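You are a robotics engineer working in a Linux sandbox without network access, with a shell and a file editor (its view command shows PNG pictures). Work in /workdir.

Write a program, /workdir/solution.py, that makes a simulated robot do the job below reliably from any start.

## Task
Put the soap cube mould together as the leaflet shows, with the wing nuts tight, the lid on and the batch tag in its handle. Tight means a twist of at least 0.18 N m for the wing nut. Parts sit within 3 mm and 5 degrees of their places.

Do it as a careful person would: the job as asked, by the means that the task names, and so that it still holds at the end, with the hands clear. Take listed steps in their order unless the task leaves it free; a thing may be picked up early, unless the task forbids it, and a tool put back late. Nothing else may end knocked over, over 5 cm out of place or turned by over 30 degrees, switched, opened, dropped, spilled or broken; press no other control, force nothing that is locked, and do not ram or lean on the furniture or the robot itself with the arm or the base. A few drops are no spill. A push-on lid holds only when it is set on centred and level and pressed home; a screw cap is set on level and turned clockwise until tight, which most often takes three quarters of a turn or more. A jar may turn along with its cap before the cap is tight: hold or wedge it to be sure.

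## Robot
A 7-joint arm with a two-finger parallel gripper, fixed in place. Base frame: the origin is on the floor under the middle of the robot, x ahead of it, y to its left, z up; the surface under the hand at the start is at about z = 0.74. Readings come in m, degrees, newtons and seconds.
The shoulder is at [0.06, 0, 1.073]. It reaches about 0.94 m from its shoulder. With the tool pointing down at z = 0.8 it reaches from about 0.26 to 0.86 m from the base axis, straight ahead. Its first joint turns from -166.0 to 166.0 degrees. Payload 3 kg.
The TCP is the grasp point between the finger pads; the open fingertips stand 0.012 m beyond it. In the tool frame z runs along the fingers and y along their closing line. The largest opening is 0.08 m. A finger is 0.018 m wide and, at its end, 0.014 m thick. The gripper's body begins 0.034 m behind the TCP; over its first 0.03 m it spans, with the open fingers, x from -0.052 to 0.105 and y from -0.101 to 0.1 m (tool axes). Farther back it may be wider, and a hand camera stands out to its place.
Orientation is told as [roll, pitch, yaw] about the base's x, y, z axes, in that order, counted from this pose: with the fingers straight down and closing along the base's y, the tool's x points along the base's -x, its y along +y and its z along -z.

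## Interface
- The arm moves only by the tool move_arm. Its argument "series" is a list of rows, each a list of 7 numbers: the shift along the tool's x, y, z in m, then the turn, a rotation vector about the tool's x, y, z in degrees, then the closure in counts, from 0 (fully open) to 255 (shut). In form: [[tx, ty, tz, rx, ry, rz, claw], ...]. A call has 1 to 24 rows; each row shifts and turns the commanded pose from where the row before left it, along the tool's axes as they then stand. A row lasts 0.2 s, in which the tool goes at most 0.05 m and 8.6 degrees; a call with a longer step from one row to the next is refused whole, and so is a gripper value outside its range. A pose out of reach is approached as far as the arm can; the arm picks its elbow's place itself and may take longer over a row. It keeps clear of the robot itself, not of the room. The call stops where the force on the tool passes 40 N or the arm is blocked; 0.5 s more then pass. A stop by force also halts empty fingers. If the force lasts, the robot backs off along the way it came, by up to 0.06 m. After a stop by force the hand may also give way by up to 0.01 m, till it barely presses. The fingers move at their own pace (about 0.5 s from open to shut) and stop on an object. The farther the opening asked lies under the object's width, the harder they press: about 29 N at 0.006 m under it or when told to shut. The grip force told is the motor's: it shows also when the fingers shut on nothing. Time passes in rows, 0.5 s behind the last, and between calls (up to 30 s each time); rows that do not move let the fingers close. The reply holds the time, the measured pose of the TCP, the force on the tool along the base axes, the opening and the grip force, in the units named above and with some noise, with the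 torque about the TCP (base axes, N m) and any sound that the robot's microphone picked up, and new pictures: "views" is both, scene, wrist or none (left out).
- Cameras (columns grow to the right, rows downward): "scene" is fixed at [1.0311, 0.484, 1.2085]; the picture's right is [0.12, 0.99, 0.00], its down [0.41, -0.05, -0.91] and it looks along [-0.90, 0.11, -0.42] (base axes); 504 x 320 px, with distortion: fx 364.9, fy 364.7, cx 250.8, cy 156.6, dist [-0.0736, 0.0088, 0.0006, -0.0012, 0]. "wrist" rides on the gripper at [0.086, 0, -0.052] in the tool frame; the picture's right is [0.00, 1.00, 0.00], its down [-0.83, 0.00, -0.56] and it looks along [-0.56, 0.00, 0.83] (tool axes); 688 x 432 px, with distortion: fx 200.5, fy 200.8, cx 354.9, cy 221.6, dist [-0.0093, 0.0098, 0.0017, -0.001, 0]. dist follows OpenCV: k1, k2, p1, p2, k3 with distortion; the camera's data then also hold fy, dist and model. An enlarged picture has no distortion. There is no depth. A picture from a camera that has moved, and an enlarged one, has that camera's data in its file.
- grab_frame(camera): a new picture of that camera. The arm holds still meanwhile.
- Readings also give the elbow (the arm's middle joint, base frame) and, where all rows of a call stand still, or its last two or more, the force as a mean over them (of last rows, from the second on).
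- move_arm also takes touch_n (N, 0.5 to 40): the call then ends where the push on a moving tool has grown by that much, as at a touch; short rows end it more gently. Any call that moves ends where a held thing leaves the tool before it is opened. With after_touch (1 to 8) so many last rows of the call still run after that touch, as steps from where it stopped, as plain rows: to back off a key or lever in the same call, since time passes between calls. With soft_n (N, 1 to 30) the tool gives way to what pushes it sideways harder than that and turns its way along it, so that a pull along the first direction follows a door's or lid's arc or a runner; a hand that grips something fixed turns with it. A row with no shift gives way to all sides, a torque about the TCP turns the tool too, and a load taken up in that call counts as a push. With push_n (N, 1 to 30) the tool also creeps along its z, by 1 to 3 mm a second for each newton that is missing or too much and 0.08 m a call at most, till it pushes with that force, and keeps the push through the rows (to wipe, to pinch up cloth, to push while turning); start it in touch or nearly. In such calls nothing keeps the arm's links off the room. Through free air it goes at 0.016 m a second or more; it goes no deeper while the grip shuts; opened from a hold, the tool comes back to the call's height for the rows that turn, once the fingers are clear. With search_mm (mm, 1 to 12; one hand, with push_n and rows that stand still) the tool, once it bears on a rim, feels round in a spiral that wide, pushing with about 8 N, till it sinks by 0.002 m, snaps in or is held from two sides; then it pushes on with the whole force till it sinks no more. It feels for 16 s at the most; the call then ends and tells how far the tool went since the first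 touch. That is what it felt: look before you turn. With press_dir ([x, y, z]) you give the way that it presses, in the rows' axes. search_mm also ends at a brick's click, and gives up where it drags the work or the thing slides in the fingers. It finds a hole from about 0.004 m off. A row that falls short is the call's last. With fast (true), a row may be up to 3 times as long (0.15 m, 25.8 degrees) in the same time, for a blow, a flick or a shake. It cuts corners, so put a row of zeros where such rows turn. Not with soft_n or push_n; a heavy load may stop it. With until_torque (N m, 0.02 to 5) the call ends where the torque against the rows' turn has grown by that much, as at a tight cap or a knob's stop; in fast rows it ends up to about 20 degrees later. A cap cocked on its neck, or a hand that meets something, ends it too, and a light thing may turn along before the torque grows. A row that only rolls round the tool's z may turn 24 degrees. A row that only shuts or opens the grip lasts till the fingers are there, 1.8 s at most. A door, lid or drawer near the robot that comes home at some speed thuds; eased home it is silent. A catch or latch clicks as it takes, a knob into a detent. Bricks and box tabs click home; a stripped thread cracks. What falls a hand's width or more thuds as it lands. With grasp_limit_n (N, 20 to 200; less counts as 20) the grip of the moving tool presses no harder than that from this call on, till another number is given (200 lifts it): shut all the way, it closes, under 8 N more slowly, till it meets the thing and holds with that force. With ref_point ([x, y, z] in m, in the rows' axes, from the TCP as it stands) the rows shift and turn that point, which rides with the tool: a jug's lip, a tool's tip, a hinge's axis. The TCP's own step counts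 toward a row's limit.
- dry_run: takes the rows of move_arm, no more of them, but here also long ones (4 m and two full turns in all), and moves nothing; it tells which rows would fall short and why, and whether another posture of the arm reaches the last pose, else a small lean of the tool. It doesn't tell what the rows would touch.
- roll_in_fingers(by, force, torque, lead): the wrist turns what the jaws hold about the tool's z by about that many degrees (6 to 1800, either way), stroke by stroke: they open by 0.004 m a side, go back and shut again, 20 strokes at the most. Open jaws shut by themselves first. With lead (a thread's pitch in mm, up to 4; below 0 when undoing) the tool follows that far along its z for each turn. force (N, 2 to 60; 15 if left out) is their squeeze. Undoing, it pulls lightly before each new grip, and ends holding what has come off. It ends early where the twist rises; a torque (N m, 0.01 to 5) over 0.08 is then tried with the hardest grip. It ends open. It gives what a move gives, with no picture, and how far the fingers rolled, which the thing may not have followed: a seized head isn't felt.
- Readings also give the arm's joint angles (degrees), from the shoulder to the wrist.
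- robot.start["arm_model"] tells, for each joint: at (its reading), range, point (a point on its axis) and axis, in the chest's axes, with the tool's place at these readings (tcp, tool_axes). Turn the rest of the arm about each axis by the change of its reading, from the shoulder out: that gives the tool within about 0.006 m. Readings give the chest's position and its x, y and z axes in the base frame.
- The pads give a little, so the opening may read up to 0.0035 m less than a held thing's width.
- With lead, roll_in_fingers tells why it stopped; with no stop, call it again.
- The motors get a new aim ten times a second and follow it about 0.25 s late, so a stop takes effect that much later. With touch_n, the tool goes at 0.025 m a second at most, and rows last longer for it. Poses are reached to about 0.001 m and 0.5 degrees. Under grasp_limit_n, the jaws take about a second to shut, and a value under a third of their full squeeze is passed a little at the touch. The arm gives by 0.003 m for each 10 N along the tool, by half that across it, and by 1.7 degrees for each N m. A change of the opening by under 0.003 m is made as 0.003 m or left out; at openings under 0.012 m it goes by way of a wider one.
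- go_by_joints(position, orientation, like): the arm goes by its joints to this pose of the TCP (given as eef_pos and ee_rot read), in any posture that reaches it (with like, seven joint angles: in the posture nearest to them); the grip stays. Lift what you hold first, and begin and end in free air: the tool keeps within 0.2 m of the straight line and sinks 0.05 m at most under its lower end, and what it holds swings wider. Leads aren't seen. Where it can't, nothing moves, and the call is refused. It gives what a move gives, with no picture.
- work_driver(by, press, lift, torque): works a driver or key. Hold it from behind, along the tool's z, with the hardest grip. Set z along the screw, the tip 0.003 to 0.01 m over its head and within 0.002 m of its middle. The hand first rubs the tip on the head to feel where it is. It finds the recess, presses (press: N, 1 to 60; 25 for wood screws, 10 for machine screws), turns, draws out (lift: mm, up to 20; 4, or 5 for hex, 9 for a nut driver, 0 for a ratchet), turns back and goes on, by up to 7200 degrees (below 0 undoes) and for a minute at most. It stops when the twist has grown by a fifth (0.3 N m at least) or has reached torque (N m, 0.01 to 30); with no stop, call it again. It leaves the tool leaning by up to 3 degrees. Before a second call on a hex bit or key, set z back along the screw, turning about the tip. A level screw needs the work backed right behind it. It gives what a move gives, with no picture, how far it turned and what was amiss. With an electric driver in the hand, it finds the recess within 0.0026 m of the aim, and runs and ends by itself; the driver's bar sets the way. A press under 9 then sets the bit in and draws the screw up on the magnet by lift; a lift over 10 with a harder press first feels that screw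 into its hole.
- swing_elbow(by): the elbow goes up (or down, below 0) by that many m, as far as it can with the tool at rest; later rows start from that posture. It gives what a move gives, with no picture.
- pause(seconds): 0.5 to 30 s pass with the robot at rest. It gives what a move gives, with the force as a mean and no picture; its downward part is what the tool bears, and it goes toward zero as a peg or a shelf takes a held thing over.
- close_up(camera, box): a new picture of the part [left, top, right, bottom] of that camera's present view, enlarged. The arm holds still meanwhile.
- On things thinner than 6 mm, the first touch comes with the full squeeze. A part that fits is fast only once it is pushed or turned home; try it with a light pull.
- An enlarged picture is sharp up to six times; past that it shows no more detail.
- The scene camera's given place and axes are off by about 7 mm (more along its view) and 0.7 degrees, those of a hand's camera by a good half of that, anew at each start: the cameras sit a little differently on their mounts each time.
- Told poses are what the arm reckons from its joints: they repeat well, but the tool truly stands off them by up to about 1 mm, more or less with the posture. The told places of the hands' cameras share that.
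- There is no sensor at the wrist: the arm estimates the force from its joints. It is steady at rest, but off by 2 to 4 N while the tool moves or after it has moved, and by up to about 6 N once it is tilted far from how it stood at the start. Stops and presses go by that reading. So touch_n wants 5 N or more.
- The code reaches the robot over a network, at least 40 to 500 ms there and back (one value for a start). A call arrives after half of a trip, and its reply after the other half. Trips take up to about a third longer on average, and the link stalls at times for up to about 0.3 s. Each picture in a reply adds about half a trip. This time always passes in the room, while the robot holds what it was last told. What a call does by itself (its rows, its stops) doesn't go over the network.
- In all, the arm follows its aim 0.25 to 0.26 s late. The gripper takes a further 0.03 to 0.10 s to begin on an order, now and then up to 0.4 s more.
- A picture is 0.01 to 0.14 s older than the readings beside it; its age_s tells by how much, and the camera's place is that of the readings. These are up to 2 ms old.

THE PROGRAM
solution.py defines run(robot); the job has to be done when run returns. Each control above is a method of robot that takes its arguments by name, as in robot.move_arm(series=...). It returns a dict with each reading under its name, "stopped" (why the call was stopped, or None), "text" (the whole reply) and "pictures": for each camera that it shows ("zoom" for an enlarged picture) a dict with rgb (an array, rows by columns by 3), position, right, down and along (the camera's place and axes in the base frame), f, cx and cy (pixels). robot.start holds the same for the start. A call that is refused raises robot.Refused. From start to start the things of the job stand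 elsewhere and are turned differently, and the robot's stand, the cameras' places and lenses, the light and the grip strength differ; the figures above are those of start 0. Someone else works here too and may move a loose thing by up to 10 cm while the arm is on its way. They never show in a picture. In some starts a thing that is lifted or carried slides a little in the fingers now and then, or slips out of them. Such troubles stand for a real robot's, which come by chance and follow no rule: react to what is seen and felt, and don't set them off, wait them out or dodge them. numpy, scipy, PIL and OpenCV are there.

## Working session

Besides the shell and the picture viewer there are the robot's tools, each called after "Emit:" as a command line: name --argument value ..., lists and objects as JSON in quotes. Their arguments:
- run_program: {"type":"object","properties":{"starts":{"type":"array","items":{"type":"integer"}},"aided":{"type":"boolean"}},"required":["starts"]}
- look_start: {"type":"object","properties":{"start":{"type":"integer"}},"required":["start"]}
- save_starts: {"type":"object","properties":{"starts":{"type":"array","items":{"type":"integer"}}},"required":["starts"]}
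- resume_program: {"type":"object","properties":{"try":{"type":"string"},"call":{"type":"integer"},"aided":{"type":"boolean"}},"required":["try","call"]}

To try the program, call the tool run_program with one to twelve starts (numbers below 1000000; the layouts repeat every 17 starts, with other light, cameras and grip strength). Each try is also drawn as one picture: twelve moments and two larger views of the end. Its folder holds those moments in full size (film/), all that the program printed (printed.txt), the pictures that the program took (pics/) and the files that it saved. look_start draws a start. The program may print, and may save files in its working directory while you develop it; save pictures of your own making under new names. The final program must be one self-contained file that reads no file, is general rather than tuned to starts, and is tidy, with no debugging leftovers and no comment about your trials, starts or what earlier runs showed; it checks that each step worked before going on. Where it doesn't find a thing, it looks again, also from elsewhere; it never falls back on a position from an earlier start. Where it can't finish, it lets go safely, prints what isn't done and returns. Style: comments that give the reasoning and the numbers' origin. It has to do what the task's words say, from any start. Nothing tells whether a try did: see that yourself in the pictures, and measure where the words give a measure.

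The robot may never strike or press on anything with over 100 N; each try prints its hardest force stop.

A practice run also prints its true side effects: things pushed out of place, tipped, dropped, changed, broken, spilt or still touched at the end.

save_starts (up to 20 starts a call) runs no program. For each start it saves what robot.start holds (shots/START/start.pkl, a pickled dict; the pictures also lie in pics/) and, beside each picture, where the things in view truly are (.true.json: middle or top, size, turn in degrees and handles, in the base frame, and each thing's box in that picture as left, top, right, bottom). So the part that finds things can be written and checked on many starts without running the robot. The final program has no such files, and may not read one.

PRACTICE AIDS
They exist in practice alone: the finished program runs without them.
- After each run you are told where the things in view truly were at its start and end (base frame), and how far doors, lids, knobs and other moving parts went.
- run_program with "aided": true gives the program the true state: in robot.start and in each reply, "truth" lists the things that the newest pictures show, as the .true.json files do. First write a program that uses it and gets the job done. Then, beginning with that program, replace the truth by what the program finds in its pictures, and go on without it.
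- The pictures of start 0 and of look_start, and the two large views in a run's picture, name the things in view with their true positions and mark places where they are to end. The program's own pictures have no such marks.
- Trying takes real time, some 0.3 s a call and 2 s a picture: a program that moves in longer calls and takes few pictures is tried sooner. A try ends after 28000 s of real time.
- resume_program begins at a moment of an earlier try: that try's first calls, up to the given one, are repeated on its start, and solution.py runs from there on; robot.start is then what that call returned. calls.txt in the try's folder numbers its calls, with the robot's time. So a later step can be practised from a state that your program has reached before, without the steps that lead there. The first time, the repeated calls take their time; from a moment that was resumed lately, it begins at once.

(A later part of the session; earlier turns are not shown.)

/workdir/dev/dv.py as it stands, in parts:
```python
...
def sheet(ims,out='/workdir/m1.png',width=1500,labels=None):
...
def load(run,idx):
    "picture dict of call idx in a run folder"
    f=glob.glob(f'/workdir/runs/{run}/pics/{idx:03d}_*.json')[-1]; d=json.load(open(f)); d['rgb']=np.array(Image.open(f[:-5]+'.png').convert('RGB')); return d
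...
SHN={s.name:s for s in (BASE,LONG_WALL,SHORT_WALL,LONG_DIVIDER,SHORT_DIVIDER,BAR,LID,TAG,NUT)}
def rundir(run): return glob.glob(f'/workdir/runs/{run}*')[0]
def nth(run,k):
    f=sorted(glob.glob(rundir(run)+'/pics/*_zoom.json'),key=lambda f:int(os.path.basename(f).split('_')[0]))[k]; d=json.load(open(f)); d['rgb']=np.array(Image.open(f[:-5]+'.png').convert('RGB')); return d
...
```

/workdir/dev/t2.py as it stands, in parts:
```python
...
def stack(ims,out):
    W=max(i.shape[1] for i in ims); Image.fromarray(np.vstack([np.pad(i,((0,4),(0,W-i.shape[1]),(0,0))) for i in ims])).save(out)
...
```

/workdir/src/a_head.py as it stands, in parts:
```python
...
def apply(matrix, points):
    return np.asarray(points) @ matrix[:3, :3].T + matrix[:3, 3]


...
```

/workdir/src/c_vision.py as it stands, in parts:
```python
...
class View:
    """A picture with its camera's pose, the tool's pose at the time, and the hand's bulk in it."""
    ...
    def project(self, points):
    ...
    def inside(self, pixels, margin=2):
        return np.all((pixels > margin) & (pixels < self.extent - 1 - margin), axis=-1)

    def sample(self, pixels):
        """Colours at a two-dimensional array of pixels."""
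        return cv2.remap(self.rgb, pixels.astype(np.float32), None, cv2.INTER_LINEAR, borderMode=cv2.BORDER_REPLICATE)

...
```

Emit:
run_program --starts '[0,3,4,8,9,10,11,12,13,14,15,16]' --aided true

```text
start 0: the program ran to its end; ended at 46 s after 46 calls; force stops 0; side effects: none; picture: runs/014_start0/film.png
truly, at the start (base frame, m): cube mould base middle [0.165, 0.67, 0.793], turned 0.0 degrees; long mould wall middle [-0.115, 0.565, 0.774], turned 0.0 degrees; short mould wall middle [0.52, 0.605, 0.774], turned -90.0 degrees; long divider middle [0.46, 0.75, 0.771], turned 0.0 degrees; clamp bar middle [0.165, 0.535, 0.762], turned 90.0 degrees; long mould wall middle [-0.115, 0.51, 0.774], turned 180.0 degrees; short mould wall middle [0.565, 0.605, 0.774], turned 90.0 degrees; long divider middle [0.46, 0.708, 0.771], turned 0.0 degrees; clamp bar middle [0.165, 0.473, 0.762], turned 90.0 degrees; short divider middle [0.35, 0.605, 0.771], turned 90.0 degrees; short divider middle [0.391, 0.605, 0.771], turned 90.0 degrees; short divider middle [0.432, 0.605, 0.771], turned 90.0 degrees; short divider middle [0.473, 0.605, 0.771], turned 90.0 degrees; mould lid middle [-0.167, 0.719, 0.767], turned 18.0 degrees; batch tag middle [0.535, 0.49, 0.774], turned 0.0 degrees; wing nut middle [0.452, 0.469, 0.758], turned 166.0 degrees
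truly, at the end (base frame, m): cube mould base middle [0.165, 0.67, 0.793], turned 0.0 degrees; long mould wall middle [-0.115, 0.565, 0.774], turned 0.0 degrees; short mould wall middle [0.52, 0.605, 0.774], turned -90.0 degrees; long divider middle [0.46, 0.75, 0.771], turned 0.0 degrees; clamp bar middle [0.165, 0.535, 0.762], turned 90.0 degrees; long mould wall middle [-0.115, 0.51, 0.774], turned 180.0 degrees; short mould wall middle [0.565, 0.605, 0.774], turned 90.0 degrees; long divider middle [0.46, 0.708, 0.771], turned 0.0 degrees; clamp bar middle [0.165, 0.473, 0.762], turned 90.0 degrees; short divider middle [0.35, 0.605, 0.771], turned 90.0 degrees; short divider middle [0.391, 0.605, 0.771], turned 90.0 degrees; short divider middle [0.432, 0.605, 0.771], turned 90.0 degrees; short divider middle [0.473, 0.605, 0.771], turned 90.0 degrees; mould lid middle [-0.167, 0.719, 0.767], turned 18.0 degrees; batch tag middle [0.535, 0.49, 0.774], turned 0.0 degrees; wing nut middle [0.452, 0.469, 0.758], turned 166.0 degrees
[21|11]   mount [ 0.19  2.33 -4.16 -0.32 -0.16  0.02] base [165.57 669.46 769.48] tilt 0.1 rms 0.42 1.21
[22|13] room camera [  1.1  -19.86   6.73  -0.14   0.38   0.82] 0.87
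real s 54 cpu 2

start 3: the program ran to its end; ended at 57 s after 46 calls; force stops 0; side effects: none; picture: runs/014_start3/film.png
truly, at the start (base frame, m): cube mould base middle [0.116, 0.678, 0.793], turned -1.0 degrees; long mould wall middle [-0.166, 0.579, 0.774], turned -1.0 degrees; short mould wall middle [0.469, 0.605, 0.774], turned -91.0 degrees; long divider middle [0.413, 0.752, 0.771], turned -1.0 degrees; clamp bar middle [0.113, 0.543, 0.762], turned 89.0 degrees; long mould wall middle [-0.21, 0.469, 0.774], turned 171.0 degrees; short mould wall middle [0.515, 0.604, 0.774], turned 89.0 degrees; long divider middle [0.412, 0.71, 0.771], turned -1.0 degrees; clamp bar middle [0.112, 0.481, 0.762], turned 89.0 degrees; short divider middle [0.299, 0.609, 0.771], turned 89.0 degrees; short divider middle [0.34, 0.608, 0.771], turned 89.0 degrees; short divider middle [0.381, 0.607, 0.771], turned 89.0 degrees; short divider middle [0.422, 0.606, 0.771], turned 89.0 degrees; mould lid middle [-0.188, 0.718, 0.767], turned -179.0 degrees; batch tag middle [0.482, 0.49, 0.774], turned -1.0 degrees; wing nut middle [0.247, 0.5, 0.758], turned 89.0 degrees
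truly, at the end (base frame, m): cube mould base middle [0.116, 0.678, 0.793], turned -1.0 degrees; long mould wall middle [-0.166, 0.579, 0.774], turned -1.0 degrees; short mould wall middle [0.469, 0.605, 0.774], turned -91.0 degrees; long divider middle [0.413, 0.752, 0.771], turned -1.0 degrees; clamp bar middle [0.113, 0.543, 0.762], turned 89.0 degrees; long mould wall middle [-0.21, 0.469, 0.774], turned 171.0 degrees; short mould wall middle [0.515, 0.604, 0.774], turned 89.0 degrees; long divider middle [0.412, 0.71, 0.771], turned -1.0 degrees; clamp bar middle [0.112, 0.481, 0.762], turned 89.0 degrees; short divider middle [0.299, 0.609, 0.771], turned 89.0 degrees; short divider middle [0.34, 0.608, 0.771], turned 89.0 degrees; short divider middle [0.381, 0.607, 0.771], turned 89.0 degrees; short divider middle [0.422, 0.606, 0.771], turned 89.0 degrees; mould lid middle [-0.188, 0.718, 0.767], turned -179.0 degrees; batch tag middle [0.482, 0.49, 0.774], turned -1.0 degrees; wing nut middle [0.247, 0.5, 0.758], turned 89.0 degrees
[21|11]   mount [ 4.55 -0.83 -8.37 -0.16  0.08 -0.09] base [115.55 678.13 768.92] tilt 0.09 rms 0.44 2.09
[22|13] room camera [-5.45  8.24 12.88  0.31  0.54  0.09] 0.85
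real s 64 cpu 2

start 4: the program ran to its end; ended at 52 s after 44 calls; force stops 0; side effects: none; picture: runs/014_start4/film.png
truly, at the start (base frame, m): cube mould base middle [0.118, 0.616, 0.793], turned -1.0 degrees; long mould wall middle [-0.164, 0.516, 0.774], turned -1.0 degrees; short mould wall middle [0.472, 0.544, 0.774], turned -91.0 degrees; long divider middle [0.415, 0.69, 0.771], turned -1.0 degrees; clamp bar middle [0.116, 0.481, 0.762], turned 89.0 degrees; long mould wall middle [-0.26, 0.462, 0.774], turned 176.0 degrees; short mould wall middle [0.517, 0.543, 0.774], turned 89.0 degrees; long divider middle [0.414, 0.648, 0.771], turned -1.0 degrees; clamp bar middle [0.114, 0.419, 0.762], turned 89.0 degrees; short divider middle [0.302, 0.547, 0.771], turned 89.0 degrees; short divider middle [0.343, 0.546, 0.771], turned 89.0 degrees; short divider middle [0.384, 0.546, 0.771], turned 89.0 degrees; short divider middle [0.425, 0.545, 0.771], turned 89.0 degrees; mould lid middle [-0.259, 0.663, 0.767], turned 10.0 degrees; batch tag middle [0.485, 0.428, 0.774], turned -1.0 degrees; wing nut middle [0.235, 0.385, 0.758], turned -34.0 degrees
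truly, at the end (base frame, m): cube mould base middle [0.118, 0.616, 0.793], turned -1.0 degrees; long mould wall middle [-0.164, 0.516, 0.774], turned -1.0 degrees; short mould wall middle [0.472, 0.544, 0.774], turned -91.0 degrees; long divider middle [0.415, 0.69, 0.771], turned -1.0 degrees; clamp bar middle [0.116, 0.481, 0.762], turned 89.0 degrees; long mould wall middle [-0.26, 0.462, 0.774], turned 176.0 degrees; short mould wall middle [0.517, 0.543, 0.774], turned 89.0 degrees; long divider middle [0.414, 0.648, 0.771], turned -1.0 degrees; clamp bar middle [0.114, 0.419, 0.762], turned 89.0 degrees; short divider middle [0.302, 0.547, 0.771], turned 89.0 degrees; short divider middle [0.343, 0.546, 0.771], turned 89.0 degrees; short divider middle [0.384, 0.546, 0.771], turned 89.0 degrees; short divider middle [0.425, 0.545, 0.771], turned 89.0 degrees; mould lid middle [-0.259, 0.663, 0.767], turned 10.0 degrees; batch tag middle [0.485, 0.428, 0.774], turned -1.0 degrees; wing nut middle [0.235, 0.385, 0.758], turned -34.0 degrees
X [-0.2407679   0.57648015  0.74      ]
[19|11]   mount [ 1.05  2.22  7.67 -0.12  0.   -0.05] base [117.29 615.88 769.63] tilt 0.07 rms 0.53 1.92
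[20|13] room camera [-2.15  3.93  7.2   0.14  0.46 -0.42] 0.91
real s 68 cpu 2

start 8: the program ran to its end; ended at 45 s after 46 calls; force stops 0; side effects: none; picture: runs/014_start8/film.png
truly, at the start (base frame, m): cube mould base middle [0.1, 0.706, 0.793], turned 0.0 degrees; long mould wall middle [-0.18, 0.6, 0.774], turned 0.0 degrees; short mould wall middle [0.455, 0.642, 0.774], turned -90.0 degrees; long divider middle [0.394, 0.787, 0.771], turned 0.0 degrees; clamp bar middle [0.1, 0.571, 0.762], turned 90.0 degrees; long mould wall middle [-0.137, 0.505, 0.774], turned -179.0 degrees; short mould wall middle [0.5, 0.642, 0.774], turned 90.0 degrees; long divider middle [0.395, 0.745, 0.771], turned 0.0 degrees; clamp bar middle [0.1, 0.509, 0.762], turned 90.0 degrees; short divider middle [0.285, 0.642, 0.771], turned 90.0 degrees; short divider middle [0.326, 0.642, 0.771], turned 90.0 degrees; short divider middle [0.367, 0.642, 0.771], turned 90.0 degrees; short divider middle [0.408, 0.642, 0.771], turned 90.0 degrees; mould lid middle [-0.182, 0.752, 0.767], turned 90.0 degrees; batch tag middle [0.47, 0.527, 0.774], turned 0.0 degrees; wing nut middle [0.237, 0.586, 0.758], turned 98.0 degrees
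truly, at the end (base frame, m): cube mould base middle [0.1, 0.706, 0.793], turned 0.0 degrees; long mould wall middle [-0.18, 0.6, 0.774], turned 0.0 degrees; short mould wall middle [0.455, 0.642, 0.774], turned -90.0 degrees; long divider middle [0.394, 0.787, 0.771], turned 0.0 degrees; clamp bar middle [0.1, 0.571, 0.762], turned 90.0 degrees; long mould wall middle [-0.137, 0.505, 0.774], turned -179.0 degrees; short mould wall middle [0.5, 0.642, 0.774], turned 90.0 degrees; long divider middle [0.395, 0.745, 0.771], turned 0.0 degrees; clamp bar middle [0.1, 0.509, 0.762], turned 90.0 degrees; short divider middle [0.285, 0.642, 0.771], turned 90.0 degrees; short divider middle [0.326, 0.642, 0.771], turned 90.0 degrees; short divider middle [0.367, 0.642, 0.771], turned 90.0 degrees; short divider middle [0.408, 0.642, 0.771], turned 90.0 degrees; mould lid middle [-0.182, 0.752, 0.767], turned 90.0 degrees; batch tag middle [0.47, 0.527, 0.774], turned 0.0 degrees; wing nut middle [0.237, 0.586, 0.758], turned 98.0 degrees
[21|11]   mount [ 1.89 -0.12 -3.98 -0.43  0.08 -0.51] base [100.04 705.57 769.08] tilt 0.12 rms 0.46 1.28
[22|13] room camera [-10.47  -5.37  -9.09   0.46  -0.34   0.28] 0.86
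real s 66 cpu 2

start 9: the program ran to its end; ended at 51 s after 46 calls; force stops 0; side effects: none; picture: runs/014_start9/film.png
truly, at the start (base frame, m): cube mould base middle [0.411, 0.601, 0.793], turned -45.0 degrees; long mould wall middle [0.139, 0.724, 0.774], turned -45.0 degrees; short mould wall middle [0.617, 0.304, 0.774], turned -135.0 degrees; long divider middle [0.677, 0.449, 0.771], turned -45.0 degrees; clamp bar middle [0.316, 0.505, 0.762], turned 45.0 degrees; long mould wall middle [0.1, 0.685, 0.774], turned 135.0 degrees; short mould wall middle [0.649, 0.272, 0.774], turned 45.0 degrees; long divider middle [0.647, 0.419, 0.771], turned -45.0 degrees; clamp bar middle [0.272, 0.461, 0.762], turned 45.0 degrees; short divider middle [0.496, 0.424, 0.771], turned 45.0 degrees; short divider middle [0.525, 0.395, 0.771], turned 45.0 degrees; short divider middle [0.554, 0.366, 0.771], turned 45.0 degrees; short divider middle [0.583, 0.337, 0.771], turned 45.0 degrees; mould lid middle [0.237, 0.827, 0.767], turned -47.0 degrees; batch tag middle [0.546, 0.212, 0.774], turned -45.0 degrees; wing nut middle [0.165, 0.527, 0.758], turned -106.0 degrees
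truly, at the end (base frame, m): cube mould base middle [0.411, 0.601, 0.793], turned -45.0 degrees; long mould wall middle [0.139, 0.724, 0.774], turned -45.0 degrees; short mould wall middle [0.617, 0.304, 0.774], turned -135.0 degrees; long divider middle [0.677, 0.449, 0.771], turned -45.0 degrees; clamp bar middle [0.316, 0.505, 0.762], turned 45.0 degrees; long mould wall middle [0.1, 0.685, 0.774], turned 135.0 degrees; short mould wall middle [0.649, 0.272, 0.774], turned 45.0 degrees; long divider middle [0.647, 0.419, 0.771], turned -45.0 degrees; clamp bar middle [0.272, 0.461, 0.762], turned 45.0 degrees; short divider middle [0.496, 0.424, 0.771], turned 45.0 degrees; short divider middle [0.525, 0.395, 0.771], turned 45.0 degrees; short divider middle [0.554, 0.366, 0.771], turned 45.0 degrees; short divider middle [0.583, 0.337, 0.771], turned 45.0 degrees; mould lid middle [0.237, 0.827, 0.767], turned -47.0 degrees; batch tag middle [0.546, 0.212, 0.774], turned -45.0 degrees; wing nut middle [0.165, 0.527, 0.758], turned -106.0 degrees
[21|11]   mount [-0.48 -0.49 -2.5  -0.17  0.44  0.18] base [411.86 599.54 769.67] tilt 0.18 rms 0.41 1.09
[22|13] room camera [ 1.36 -0.48  3.58 -0.24 -0.13 -0.5 ] 0.84
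real s 69 cpu 2

start 10: the program ran to its end; ended at 52 s after 46 calls; force stops 0; side effects: none; picture: runs/014_start10/film.png
truly, at the start (base frame, m): cube mould base middle [0.155, 0.721, 0.793], turned 0.0 degrees; long mould wall middle [-0.125, 0.615, 0.774], turned 0.0 degrees; short mould wall middle [0.51, 0.657, 0.774], turned -90.0 degrees; long divider middle [0.449, 0.802, 0.771], turned 0.0 degrees; clamp bar middle [0.155, 0.586, 0.762], turned 90.0 degrees; long mould wall middle [-0.161, 0.526, 0.774], turned 24.0 degrees; short mould wall middle [0.555, 0.658, 0.774], turned 90.0 degrees; long divider middle [0.449, 0.76, 0.771], turned 0.0 degrees; clamp bar middle [0.155, 0.524, 0.762], turned 90.0 degrees; short divider middle [0.34, 0.657, 0.771], turned 90.0 degrees; short divider middle [0.381, 0.657, 0.771], turned 90.0 degrees; short divider middle [0.422, 0.657, 0.771], turned 90.0 degrees; short divider middle [0.463, 0.657, 0.771], turned 90.0 degrees; mould lid middle [-0.187, 0.769, 0.767], turned 107.0 degrees; batch tag middle [0.525, 0.542, 0.774], turned 0.0 degrees; wing nut middle [0.421, 0.476, 0.747], turned -7.0 degrees
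truly, at the end (base frame, m): cube mould base middle [0.155, 0.721, 0.793], turned 0.0 degrees; long mould wall middle [-0.125, 0.615, 0.774], turned 0.0 degrees; short mould wall middle [0.51, 0.657, 0.774], turned -90.0 degrees; long divider middle [0.449, 0.802, 0.771], turned 0.0 degrees; clamp bar middle [0.155, 0.586, 0.762], turned 90.0 degrees; long mould wall middle [-0.161, 0.526, 0.774], turned 24.0 degrees; short mould wall middle [0.555, 0.658, 0.774], turned 90.0 degrees; long divider middle [0.449, 0.76, 0.771], turned 0.0 degrees; clamp bar middle [0.155, 0.524, 0.762], turned 90.0 degrees; short divider middle [0.34, 0.657, 0.771], turned 90.0 degrees; short divider middle [0.381, 0.657, 0.771], turned 90.0 degrees; short divider middle [0.422, 0.657, 0.771], turned 90.0 degrees; short divider middle [0.463, 0.657, 0.771], turned 90.0 degrees; mould lid middle [-0.187, 0.769, 0.767], turned 107.0 degrees; batch tag middle [0.525, 0.542, 0.774], turned 0.0 degrees; wing nut middle [0.421, 0.476, 0.747], turned -7.0 degrees
[21|11]   mount [-2.54  3.61  2.78 -0.23  0.1  -0.14] base [154.28 720.97 769.84] tilt 0.01 rms 0.49 1.76
[22|13] room camera [16.43  1.41  1.23 -0.4  -0.03 -0.02] 0.86
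real s 76 cpu 2

start 11: the program ran to its end; ended at 46 s after 46 calls; force stops 0; side effects: none; picture: runs/014_start11/film.png
truly, at the start (base frame, m): cube mould base middle [0.2, 0.614, 0.793], turned 0.0 degrees; long mould wall middle [-0.079, 0.507, 0.774], turned 0.0 degrees; short mould wall middle [0.555, 0.552, 0.774], turned -90.0 degrees; long divider middle [0.494, 0.697, 0.771], turned 0.0 degrees; clamp bar middle [0.201, 0.479, 0.762], turned 90.0 degrees; long mould wall middle [-0.079, 0.452, 0.774], turned -180.0 degrees; short mould wall middle [0.601, 0.553, 0.774], turned 90.0 degrees; long divider middle [0.495, 0.655, 0.771], turned 0.0 degrees; clamp bar middle [0.202, 0.417, 0.762], turned 90.0 degrees; short divider middle [0.386, 0.551, 0.771], turned 90.0 degrees; short divider middle [0.427, 0.551, 0.771], turned 90.0 degrees; short divider middle [0.468, 0.552, 0.771], turned 90.0 degrees; short divider middle [0.509, 0.552, 0.771], turned 90.0 degrees; mould lid middle [-0.112, 0.677, 0.767], turned -92.0 degrees; batch tag middle [0.572, 0.437, 0.774], turned 0.0 degrees; wing nut middle [0.337, 0.44, 0.758], turned 90.0 degrees
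truly, at the end (base frame, m): cube mould base middle [0.2, 0.614, 0.793], turned 0.0 degrees; long mould wall middle [-0.079, 0.507, 0.774], turned 0.0 degrees; short mould wall middle [0.555, 0.552, 0.774], turned -90.0 degrees; long divider middle [0.494, 0.697, 0.771], turned 0.0 degrees; clamp bar middle [0.201, 0.479, 0.762], turned 90.0 degrees; long mould wall middle [-0.079, 0.452, 0.774], turned -180.0 degrees; short mould wall middle [0.601, 0.553, 0.774], turned 90.0 degrees; long divider middle [0.495, 0.655, 0.771], turned 0.0 degrees; clamp bar middle [0.202, 0.417, 0.762], turned 90.0 degrees; short divider middle [0.386, 0.551, 0.771], turned 90.0 degrees; short divider middle [0.427, 0.551, 0.771], turned 90.0 degrees; short divider middle [0.468, 0.552, 0.771], turned 90.0 degrees; short divider middle [0.509, 0.552, 0.771], turned 90.0 degrees; mould lid middle [-0.112, 0.677, 0.767], turned -92.0 degrees; batch tag middle [0.572, 0.437, 0.774], turned 0.0 degrees; wing nut middle [0.337, 0.44, 0.758], turned 90.0 degrees
[21|11]   mount [ 2.14  2.07  2.81 -0.32 -0.06  0.19] base [200.83 615.08 768.2 ] tilt 0.17 rms 0.74 2.13
[22|13] room camera [-6.25  5.75  2.71 -0.19  0.1  -0.25] 0.89
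real s 71 cpu 2

start 12: the program ran to its end; ended at 46 s after 46 calls; force stops 0; side effects: none; picture: runs/014_start12/film.png
truly, at the start (base frame, m): cube mould base middle [0.215, 0.62, 0.793], turned 0.0 degrees; long mould wall middle [-0.065, 0.515, 0.774], turned 0.0 degrees; short mould wall middle [0.57, 0.555, 0.774], turned -90.0 degrees; long divider middle [0.51, 0.7, 0.771], turned 0.0 degrees; clamp bar middle [0.215, 0.485, 0.762], turned 90.0 degrees; long mould wall middle [-0.151, 0.42, 0.774], turned 4.0 degrees; short mould wall middle [0.615, 0.555, 0.774], turned 90.0 degrees; long divider middle [0.51, 0.658, 0.771], turned 0.0 degrees; clamp bar middle [0.215, 0.423, 0.762], turned 90.0 degrees; short divider middle [0.4, 0.555, 0.771], turned 90.0 degrees; short divider middle [0.441, 0.555, 0.771], turned 90.0 degrees; short divider middle [0.482, 0.555, 0.771], turned 90.0 degrees; short divider middle [0.523, 0.555, 0.771], turned 90.0 degrees; mould lid middle [-0.097, 0.665, 0.767], turned -158.0 degrees; batch tag middle [0.585, 0.44, 0.774], turned 0.0 degrees; wing nut middle [0.355, 0.405, 0.758], turned -128.0 degrees
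truly, at the end (base frame, m): cube mould base middle [0.215, 0.62, 0.793], turned 0.0 degrees; long mould wall middle [-0.065, 0.515, 0.774], turned 0.0 degrees; short mould wall middle [0.57, 0.555, 0.774], turned -90.0 degrees; long divider middle [0.51, 0.7, 0.771], turned 0.0 degrees; clamp bar middle [0.215, 0.485, 0.762], turned 90.0 degrees; long mould wall middle [-0.151, 0.42, 0.774], turned 4.0 degrees; short mould wall middle [0.615, 0.555, 0.774], turned 90.0 degrees; long divider middle [0.51, 0.658, 0.771], turned 0.0 degrees; clamp bar middle [0.215, 0.423, 0.762], turned 90.0 degrees; short divider middle [0.4, 0.555, 0.771], turned 90.0 degrees; short divider middle [0.441, 0.555, 0.771], turned 90.0 degrees; short divider middle [0.482, 0.555, 0.771], turned 90.0 degrees; short divider middle [0.523, 0.555, 0.771], turned 90.0 degrees; mould lid middle [-0.097, 0.665, 0.767], turned -158.0 degrees; batch tag middle [0.585, 0.44, 0.774], turned 0.0 degrees; wing nut middle [0.355, 0.405, 0.758], turned -128.0 degrees
[21|11]   mount [ 1.24  2.86 -4.39 -0.09  0.43  0.15] base [215.72 620.3  769.2 ] tilt 0.17 rms 0.38 1.1
[22|13] room camera [ 0.45 -0.88 -3.   -0.59  0.11 -0.11] 0.9
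real s 67 cpu 2

start 13: the program ran to its end; ended at 48 s after 46 calls; force stops 0; side effects: none; picture: runs/014_start13/film.png
truly, at the start (base frame, m): cube mould base middle [0.165, 0.72, 0.793], turned 0.0 degrees; long mould wall middle [-0.115, 0.615, 0.774], turned 0.0 degrees; short mould wall middle [0.52, 0.655, 0.774], turned -90.0 degrees; long divider middle [0.46, 0.8, 0.771], turned 0.0 degrees; clamp bar middle [0.165, 0.585, 0.762], turned 90.0 degrees; long mould wall middle [-0.19, 0.533, 0.774], turned 12.0 degrees; short mould wall middle [0.565, 0.655, 0.774], turned 90.0 degrees; long divider middle [0.46, 0.758, 0.771], turned 0.0 degrees; clamp bar middle [0.165, 0.523, 0.762], turned 90.0 degrees; short divider middle [0.35, 0.655, 0.771], turned 90.0 degrees; short divider middle [0.391, 0.655, 0.771], turned 90.0 degrees; short divider middle [0.432, 0.655, 0.771], turned 90.0 degrees; short divider middle [0.473, 0.655, 0.771], turned 90.0 degrees; mould lid middle [-0.134, 0.735, 0.767], turned -9.0 degrees; batch tag middle [0.535, 0.54, 0.774], turned 0.0 degrees; wing nut middle [0.297, 0.479, 0.751], turned -116.0 degrees
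truly, at the end (base frame, m): cube mould base middle [0.165, 0.72, 0.793], turned 0.0 degrees; long mould wall middle [-0.115, 0.615, 0.774], turned 0.0 degrees; short mould wall middle [0.52, 0.655, 0.774], turned -90.0 degrees; long divider middle [0.46, 0.8, 0.771], turned 0.0 degrees; clamp bar middle [0.165, 0.585, 0.762], turned 90.0 degrees; long mould wall middle [-0.19, 0.533, 0.774], turned 12.0 degrees; short mould wall middle [0.565, 0.655, 0.774], turned 90.0 degrees; long divider middle [0.46, 0.758, 0.771], turned 0.0 degrees; clamp bar middle [0.165, 0.523, 0.762], turned 90.0 degrees; short divider middle [0.35, 0.655, 0.771], turned 90.0 degrees; short divider middle [0.391, 0.655, 0.771], turned 90.0 degrees; short divider middle [0.432, 0.655, 0.771], turned 90.0 degrees; short divider middle [0.473, 0.655, 0.771], turned 90.0 degrees; mould lid middle [-0.134, 0.735, 0.767], turned -9.0 degrees; batch tag middle [0.535, 0.54, 0.774], turned 0.0 degrees; wing nut middle [0.297, 0.479, 0.751], turned -116.0 degrees
[21|11]   mount [ 0.77 -1.43  4.07 -0.16 -0.29  0.13] base [164.76 720.01 769.7 ] tilt 0.07 rms 0.39 1.27
[22|13] room camera [ 7.78  4.78 18.93  0.22  0.42  0.02] 0.87
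real s 73 cpu 2

start 14: the program ran to its end; ended at 58 s after 46 calls; force stops 0; side effects: none; picture: runs/014_start14/film.png
truly, at the start (base frame, m): cube mould base middle [0.165, 0.72, 0.793], turned 0.0 degrees; long mould wall middle [-0.115, 0.615, 0.774], turned 0.0 degrees; short mould wall middle [0.52, 0.655, 0.774], turned -90.0 degrees; long divider middle [0.46, 0.8, 0.771], turned 0.0 degrees; clamp bar middle [0.165, 0.585, 0.762], turned 90.0 degrees; long mould wall middle [-0.115, 0.56, 0.774], turned 180.0 degrees; short mould wall middle [0.565, 0.655, 0.774], turned 90.0 degrees; long divider middle [0.46, 0.758, 0.771], turned 0.0 degrees; clamp bar middle [0.165, 0.523, 0.762], turned 90.0 degrees; short divider middle [0.35, 0.655, 0.771], turned 90.0 degrees; short divider middle [0.391, 0.655, 0.771], turned 90.0 degrees; short divider middle [0.432, 0.655, 0.771], turned 90.0 degrees; short divider middle [0.473, 0.655, 0.771], turned 90.0 degrees; mould lid middle [-0.19, 0.776, 0.767], turned 131.0 degrees; batch tag middle [0.535, 0.54, 0.774], turned 0.0 degrees; wing nut middle [0.3, 0.545, 0.758], turned 90.0 degrees
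truly, at the end (base frame, m): cube mould base middle [0.165, 0.72, 0.793], turned 0.0 degrees; long mould wall middle [-0.115, 0.615, 0.774], turned 0.0 degrees; short mould wall middle [0.52, 0.655, 0.774], turned -90.0 degrees; long divider middle [0.46, 0.8, 0.771], turned 0.0 degrees; clamp bar middle [0.165, 0.585, 0.762], turned 90.0 degrees; long mould wall middle [-0.115, 0.56, 0.774], turned 180.0 degrees; short mould wall middle [0.565, 0.655, 0.774], turned 90.0 degrees; long divider middle [0.46, 0.758, 0.771], turned 0.0 degrees; clamp bar middle [0.165, 0.523, 0.762], turned 90.0 degrees; short divider middle [0.35, 0.655, 0.771], turned 90.0 degrees; short divider middle [0.391, 0.655, 0.771], turned 90.0 degrees; short divider middle [0.432, 0.655, 0.771], turned 90.0 degrees; short divider middle [0.473, 0.655, 0.771], turned 90.0 degrees; mould lid middle [-0.19, 0.776, 0.767], turned 131.0 degrees; batch tag middle [0.535, 0.54, 0.774], turned 0.0 degrees; wing nut middle [0.3, 0.545, 0.758], turned 90.0 degrees
[21|11]   mount [ 2.14 -6.88  3.33 -0.09 -0.05 -0.03] base [165.47 719.82 768.93] tilt 0.06 rms 0.41 1.72
[22|13] room camera [-16.74  -6.68  -1.86   0.03   0.1    0.41] 0.89
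real s 62 cpu 2

start 15: the program ran to its end; ended at 58 s after 46 calls; force stops 0; side effects: none; picture: runs/014_start15/film.png
truly, at the start (base frame, m): cube mould base middle [0.107, 0.63, 0.793], turned 0.0 degrees; long mould wall middle [-0.27, 0.539, 0.774], turned -177.0 degrees; short mould wall middle [0.462, 0.565, 0.774], turned -90.0 degrees; long divider middle [0.402, 0.71, 0.771], turned 0.0 degrees; clamp bar middle [0.107, 0.495, 0.762], turned 90.0 degrees; long mould wall middle [-0.173, 0.47, 0.774], turned 180.0 degrees; short mould wall middle [0.507, 0.565, 0.774], turned 90.0 degrees; long divider middle [0.402, 0.668, 0.771], turned 0.0 degrees; clamp bar middle [0.107, 0.433, 0.762], turned 90.0 degrees; short divider middle [0.292, 0.565, 0.771], turned 90.0 degrees; short divider middle [0.333, 0.565, 0.771], turned 90.0 degrees; short divider middle [0.374, 0.565, 0.771], turned 90.0 degrees; short divider middle [0.415, 0.565, 0.771], turned 90.0 degrees; mould lid middle [-0.245, 0.724, 0.767], turned -48.0 degrees; batch tag middle [0.477, 0.45, 0.774], turned 0.0 degrees; wing nut middle [0.291, 0.407, 0.758], turned -127.0 degrees
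truly, at the end (base frame, m): cube mould base middle [0.107, 0.63, 0.793], turned 0.0 degrees; long mould wall middle [-0.27, 0.539, 0.774], turned -177.0 degrees; short mould wall middle [0.462, 0.565, 0.774], turned -90.0 degrees; long divider middle [0.402, 0.71, 0.771], turned 0.0 degrees; clamp bar middle [0.107, 0.495, 0.762], turned 90.0 degrees; long mould wall middle [-0.173, 0.47, 0.774], turned 180.0 degrees; short mould wall middle [0.507, 0.565, 0.774], turned 90.0 degrees; long divider middle [0.402, 0.668, 0.771], turned 0.0 degrees; clamp bar middle [0.107, 0.433, 0.762], turned 90.0 degrees; short divider middle [0.292, 0.565, 0.771], turned 90.0 degrees; short divider middle [0.333, 0.565, 0.771], turned 90.0 degrees; short divider middle [0.374, 0.565, 0.771], turned 90.0 degrees; short divider middle [0.415, 0.565, 0.771], turned 90.0 degrees; mould lid middle [-0.245, 0.724, 0.767], turned -48.0 degrees; batch tag middle [0.477, 0.45, 0.774], turned 0.0 degrees; wing nut middle [0.291, 0.407, 0.758], turned -127.0 degrees
[21|11]   mount [-0.32  0.2   1.05 -0.35 -0.33 -0.29] base [106.46 629.84 768.98] tilt 0.03 rms 0.42 1.4
[22|13] room camera [  1.11 -12.29  10.01   0.1    0.11   0.14] 0.91
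real s 79 cpu 2

start 16: the program ran to its end; ended at 52 s after 46 calls; force stops 0; side effects: none; picture: runs/014_start16/film.png
truly, at the start (base frame, m): cube mould base middle [0.215, 0.67, 0.793], turned 0.0 degrees; long mould wall middle [-0.151, 0.554, 0.774], turned -3.0 degrees; short mould wall middle [0.57, 0.605, 0.774], turned -90.0 degrees; long divider middle [0.51, 0.75, 0.771], turned 0.0 degrees; clamp bar middle [0.215, 0.535, 0.762], turned 90.0 degrees; long mould wall middle [-0.149, 0.477, 0.774], turned -10.0 degrees; short mould wall middle [0.615, 0.605, 0.774], turned 90.0 degrees; long divider middle [0.51, 0.708, 0.771], turned 0.0 degrees; clamp bar middle [0.215, 0.473, 0.762], turned 90.0 degrees; short divider middle [0.4, 0.605, 0.771], turned 90.0 degrees; short divider middle [0.441, 0.605, 0.771], turned 90.0 degrees; short divider middle [0.482, 0.605, 0.771], turned 90.0 degrees; short divider middle [0.523, 0.605, 0.771], turned 90.0 degrees; mould lid middle [-0.14, 0.731, 0.767], turned -53.0 degrees; batch tag middle [0.585, 0.49, 0.774], turned 0.0 degrees; wing nut middle [0.641, 0.42, 0.747], turned 5.0 degrees
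truly, at the end (base frame, m): cube mould base middle [0.215, 0.67, 0.793], turned 0.0 degrees; long mould wall middle [-0.151, 0.554, 0.774], turned -3.0 degrees; short mould wall middle [0.57, 0.605, 0.774], turned -90.0 degrees; long divider middle [0.51, 0.75, 0.771], turned 0.0 degrees; clamp bar middle [0.215, 0.535, 0.762], turned 90.0 degrees; long mould wall middle [-0.149, 0.477, 0.774], turned -10.0 degrees; short mould wall middle [0.615, 0.605, 0.774], turned 90.0 degrees; long divider middle [0.51, 0.708, 0.771], turned 0.0 degrees; clamp bar middle [0.215, 0.473, 0.762], turned 90.0 degrees; short divider middle [0.4, 0.605, 0.771], turned 90.0 degrees; short divider middle [0.441, 0.605, 0.771], turned 90.0 degrees; short divider middle [0.482, 0.605, 0.771], turned 90.0 degrees; short divider middle [0.523, 0.605, 0.771], turned 90.0 degrees; mould lid middle [-0.14, 0.731, 0.767], turned -53.0 degrees; batch tag middle [0.585, 0.49, 0.774], turned 0.0 degrees; wing nut middle [0.641, 0.42, 0.747], turned 5.0 degrees
[21|11]   mount [ 0.47  3.78 -2.41 -0.11 -0.12 -0.21] base [214.4  670.08 768.86] tilt 0.09 rms 0.33 0.95
[22|13] room camera [ 1.39  3.62  9.9   0.32  0.15 -0.2 ] 0.89
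real s 59 cpu 2
```

```bash
cd /workdir/dev; cat >> dv.py <<'E'
SURVEY={s:(f'013_start{s}' if s in (1,2,5,6,7) else f'014_start{s}') for s in range(17)}
def survey(s):
    run=SURVEY[s]+'/'; d=pickle.load(open('/workdir/runs/'+run+'survey.pkl','rb'))
    d['views']=[View(nth(run,o),c,t,op) for o,t,c,op in d['views']]; return d
E
cat > t10.py <<'E'
from dv import *
ims=[];lab=[]
for s in range(17):
    d=survey(s); V=d['views'][-3:]
    x,y=np.meshgrid(np.arange(.05,.52,.0007),np.arange(-.11,-.30,-.0007)); P=apply(d['base'],np.stack([x,y,0*x-.018],-1))
    out=np.zeros(P.shape); best=np.full(x.shape,9.)
    for v in V:
        px=v.project(P); dist=np.where(v.inside(px),np.linalg.norm(P-v.eye,axis=-1),9); m=dist<best; out[m]=v.sample(px)[m]; best=np.minimum(best,dist)
    ims.append(np.clip(out*1.2,0,255)); lab.append(s)
sheet(ims,width=2050,labels=lab)
E
python3 t10.py
```

```text
Traceback (most recent call last):
  File "/workdir/dev/t10.py", line 4, in <module>
    d=survey(s); V=d['views'][-3:]
  File "/workdir/dev/dv.py", line 52, in survey
    d['views']=[View(nth(run,o),c,t,op) for o,t,c,op in d['views']]; return d
                     ~~~^^^^^^^
  File "/workdir/dev/dv.py", line 41, in nth
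    f=sorted(glob.glob(rundir(run)+'/pics/*_zoom.json'),key=lambda f:int(os.path.basename(f).split('_')[0]))[k]; d=json.load(open(f)); d['rgb']=np.array(Image.open(f[:-5]+'.png').convert('RGB')); return d
      ~~~~~~~~~~~~~~~~~~~~~~~~~~~~~~~~~~~~~~~~~~~~~~~~~~~~~~~~~~~~~~~~~~~~~~~~~~~~~~~~~~~~~~~~~~~~~~~~~~~~~~^^^
IndexError: list index out of range
```

View /workdir/m1.png

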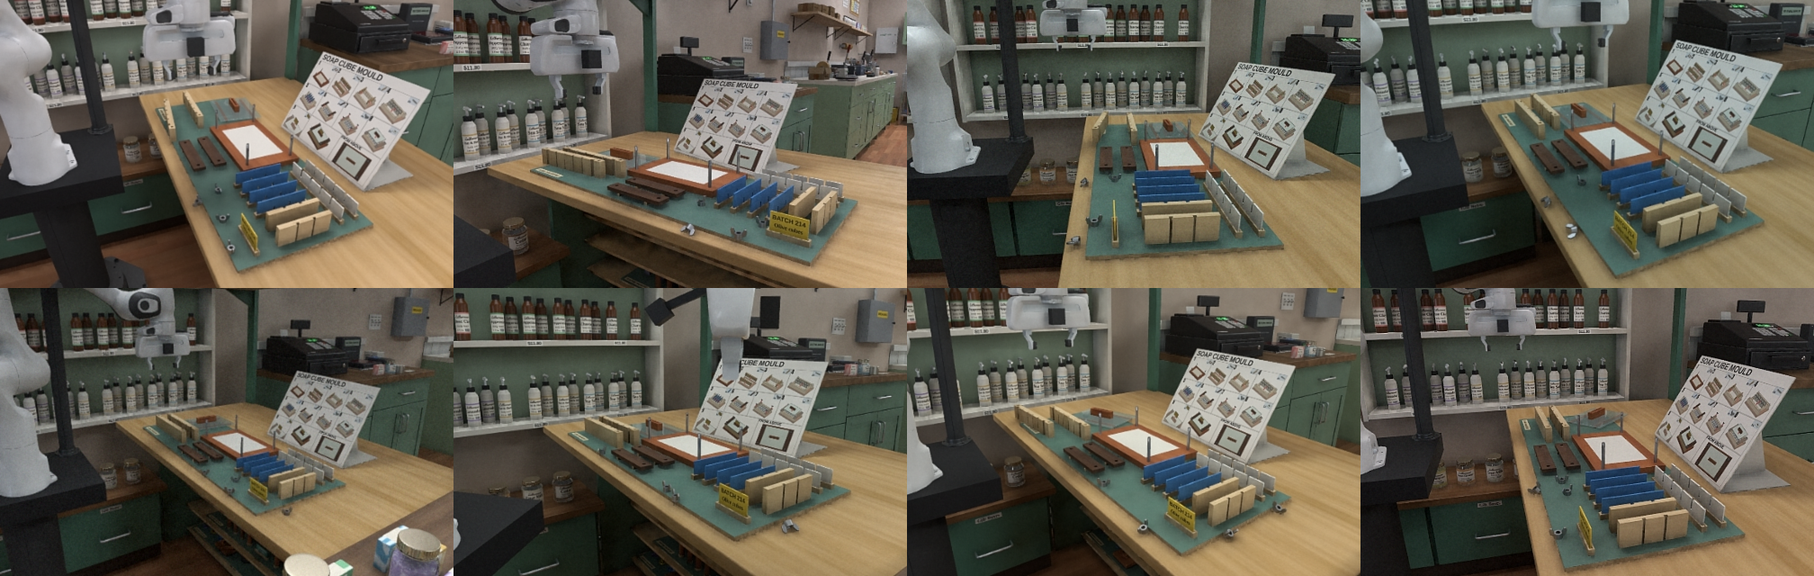

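```bash
cd /workdir; for s in 013_start1 014_start0 014_start10; do ls runs/$s runs/$s/pics | tr '\n' ' '; echo; done; ls runs; df -h /workdir | tail -1
```

```text
runs/013_start1: calls.txt film film.png fits.pkl pics printed.txt rec.pkl solution.py survey.pkl  runs/013_start1/pics: 000_scene.json 000_scene.png 000_wrist.json 000_wrist.png 003_zoom.json 003_zoom.png 007_zoom.json 007_zoom.png 010_zoom.json 010_zoom.png 014_zoom.json 014_zoom.png 017_zoom.json 017_zoom.png 021_zoom.json 021_zoom.png 024_zoom.json 024_zoom.png 028_zoom.json 028_zoom.png 029_zoom.json 029_zoom.png 033_zoom.json 033_zoom.png 036_zoom.json 036_zoom.png 040_zoom.json 040_zoom.png 043_zoom.json 043_zoom.png 047_zoom.json 047_zoom.png 050_zoom.json 050_zoom.png 054_zoom.json 054_zoom.png 057_zoom.json 057_zoom.png 
runs/014_start0: calls.txt film film.png fits.pkl pics printed.txt rec.pkl solution.py survey.pkl  runs/014_start0/pics: 000_scene.json 000_scene.png 000_wrist.json 000_wrist.png 003_zoom.json 003_zoom.png 007_zoom.json 007_zoom.png 010_zoom.json 010_zoom.png 014_zoom.json 014_zoom.png 017_zoom.json 017_zoom.png 021_zoom.json 021_zoom.png 024_zoom.json 024_zoom.png 025_zoom.json 025_zoom.png 029_zoom.json 029_zoom.png 032_zoom.json 032_zoom.png 036_zoom.json 036_zoom.png 039_zoom.json 039_zoom.png 043_zoom.json 043_zoom.png 046_zoom.json 046_zoom.png 050_zoom.json 050_zoom.png 053_zoom.json 053_zoom.png 
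runs/014_start10: calls.txt film film.png fits.pkl pics printed.txt rec.pkl solution.py survey.pkl  runs/014_start10/pics: 000_scene.json 000_scene.png 000_wrist.json 000_wrist.png 003_zoom.json 003_zoom.png 007_zoom.json 007_zoom.png 010_zoom.json 010_zoom.png 014_zoom.json 014_zoom.png 017_zoom.json 017_zoom.png 021_zoom.json 021_zoom.png 024_zoom.json 024_zoom.png 025_zoom.json 025_zoom.png 029_zoom.json 029_zoom.png 033_zoom.json 033_zoom.png 037_zoom.json 037_zoom.png 040_zoom.json 040_zoom.png 044_zoom.json 044_zoom.png 047_zoom.json 047_zoom.png 051_zoom.json 051_zoom.png 054_zoom.json 054_zoom.png 
002_start1
003_start11
004_start11
005_start0
006_start0
007_start16
007_start9
008_start14
009_start0
010_start0
011_start0
012_start0
013_start1
013_start2
013_start3
013_start4
013_start5
013_start6
013_start7
013_start8
014_start0
014_start10
014_start11
014_start12
014_start13
014_start14
014_start15
014_start16
014_start3
014_start4
014_start8
014_start9
/dev/vda        252G  1.8G   80G   3% /
```

```bash
cd /workdir/dev; python3 - <<'E'
s=open('dv.py').read()
s=s.replace("def rundir(run): return glob.glob(f'/workdir/runs/{run}*')[0]","def rundir(run): return sorted(glob.glob(f'/workdir/runs/{run}*'))[0]")
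s=s.replace("run=SURVEY[s]+'/'; d=pickle.load(open('/workdir/runs/'+run+'survey.pkl','rb'))","run=SURVEY[s]; d=pickle.load(open(rundir(run)+'/survey.pkl','rb'))")
open('dv.py','w').write(s)
E
python3 t10.py && echo ok
```

```text
ok
```

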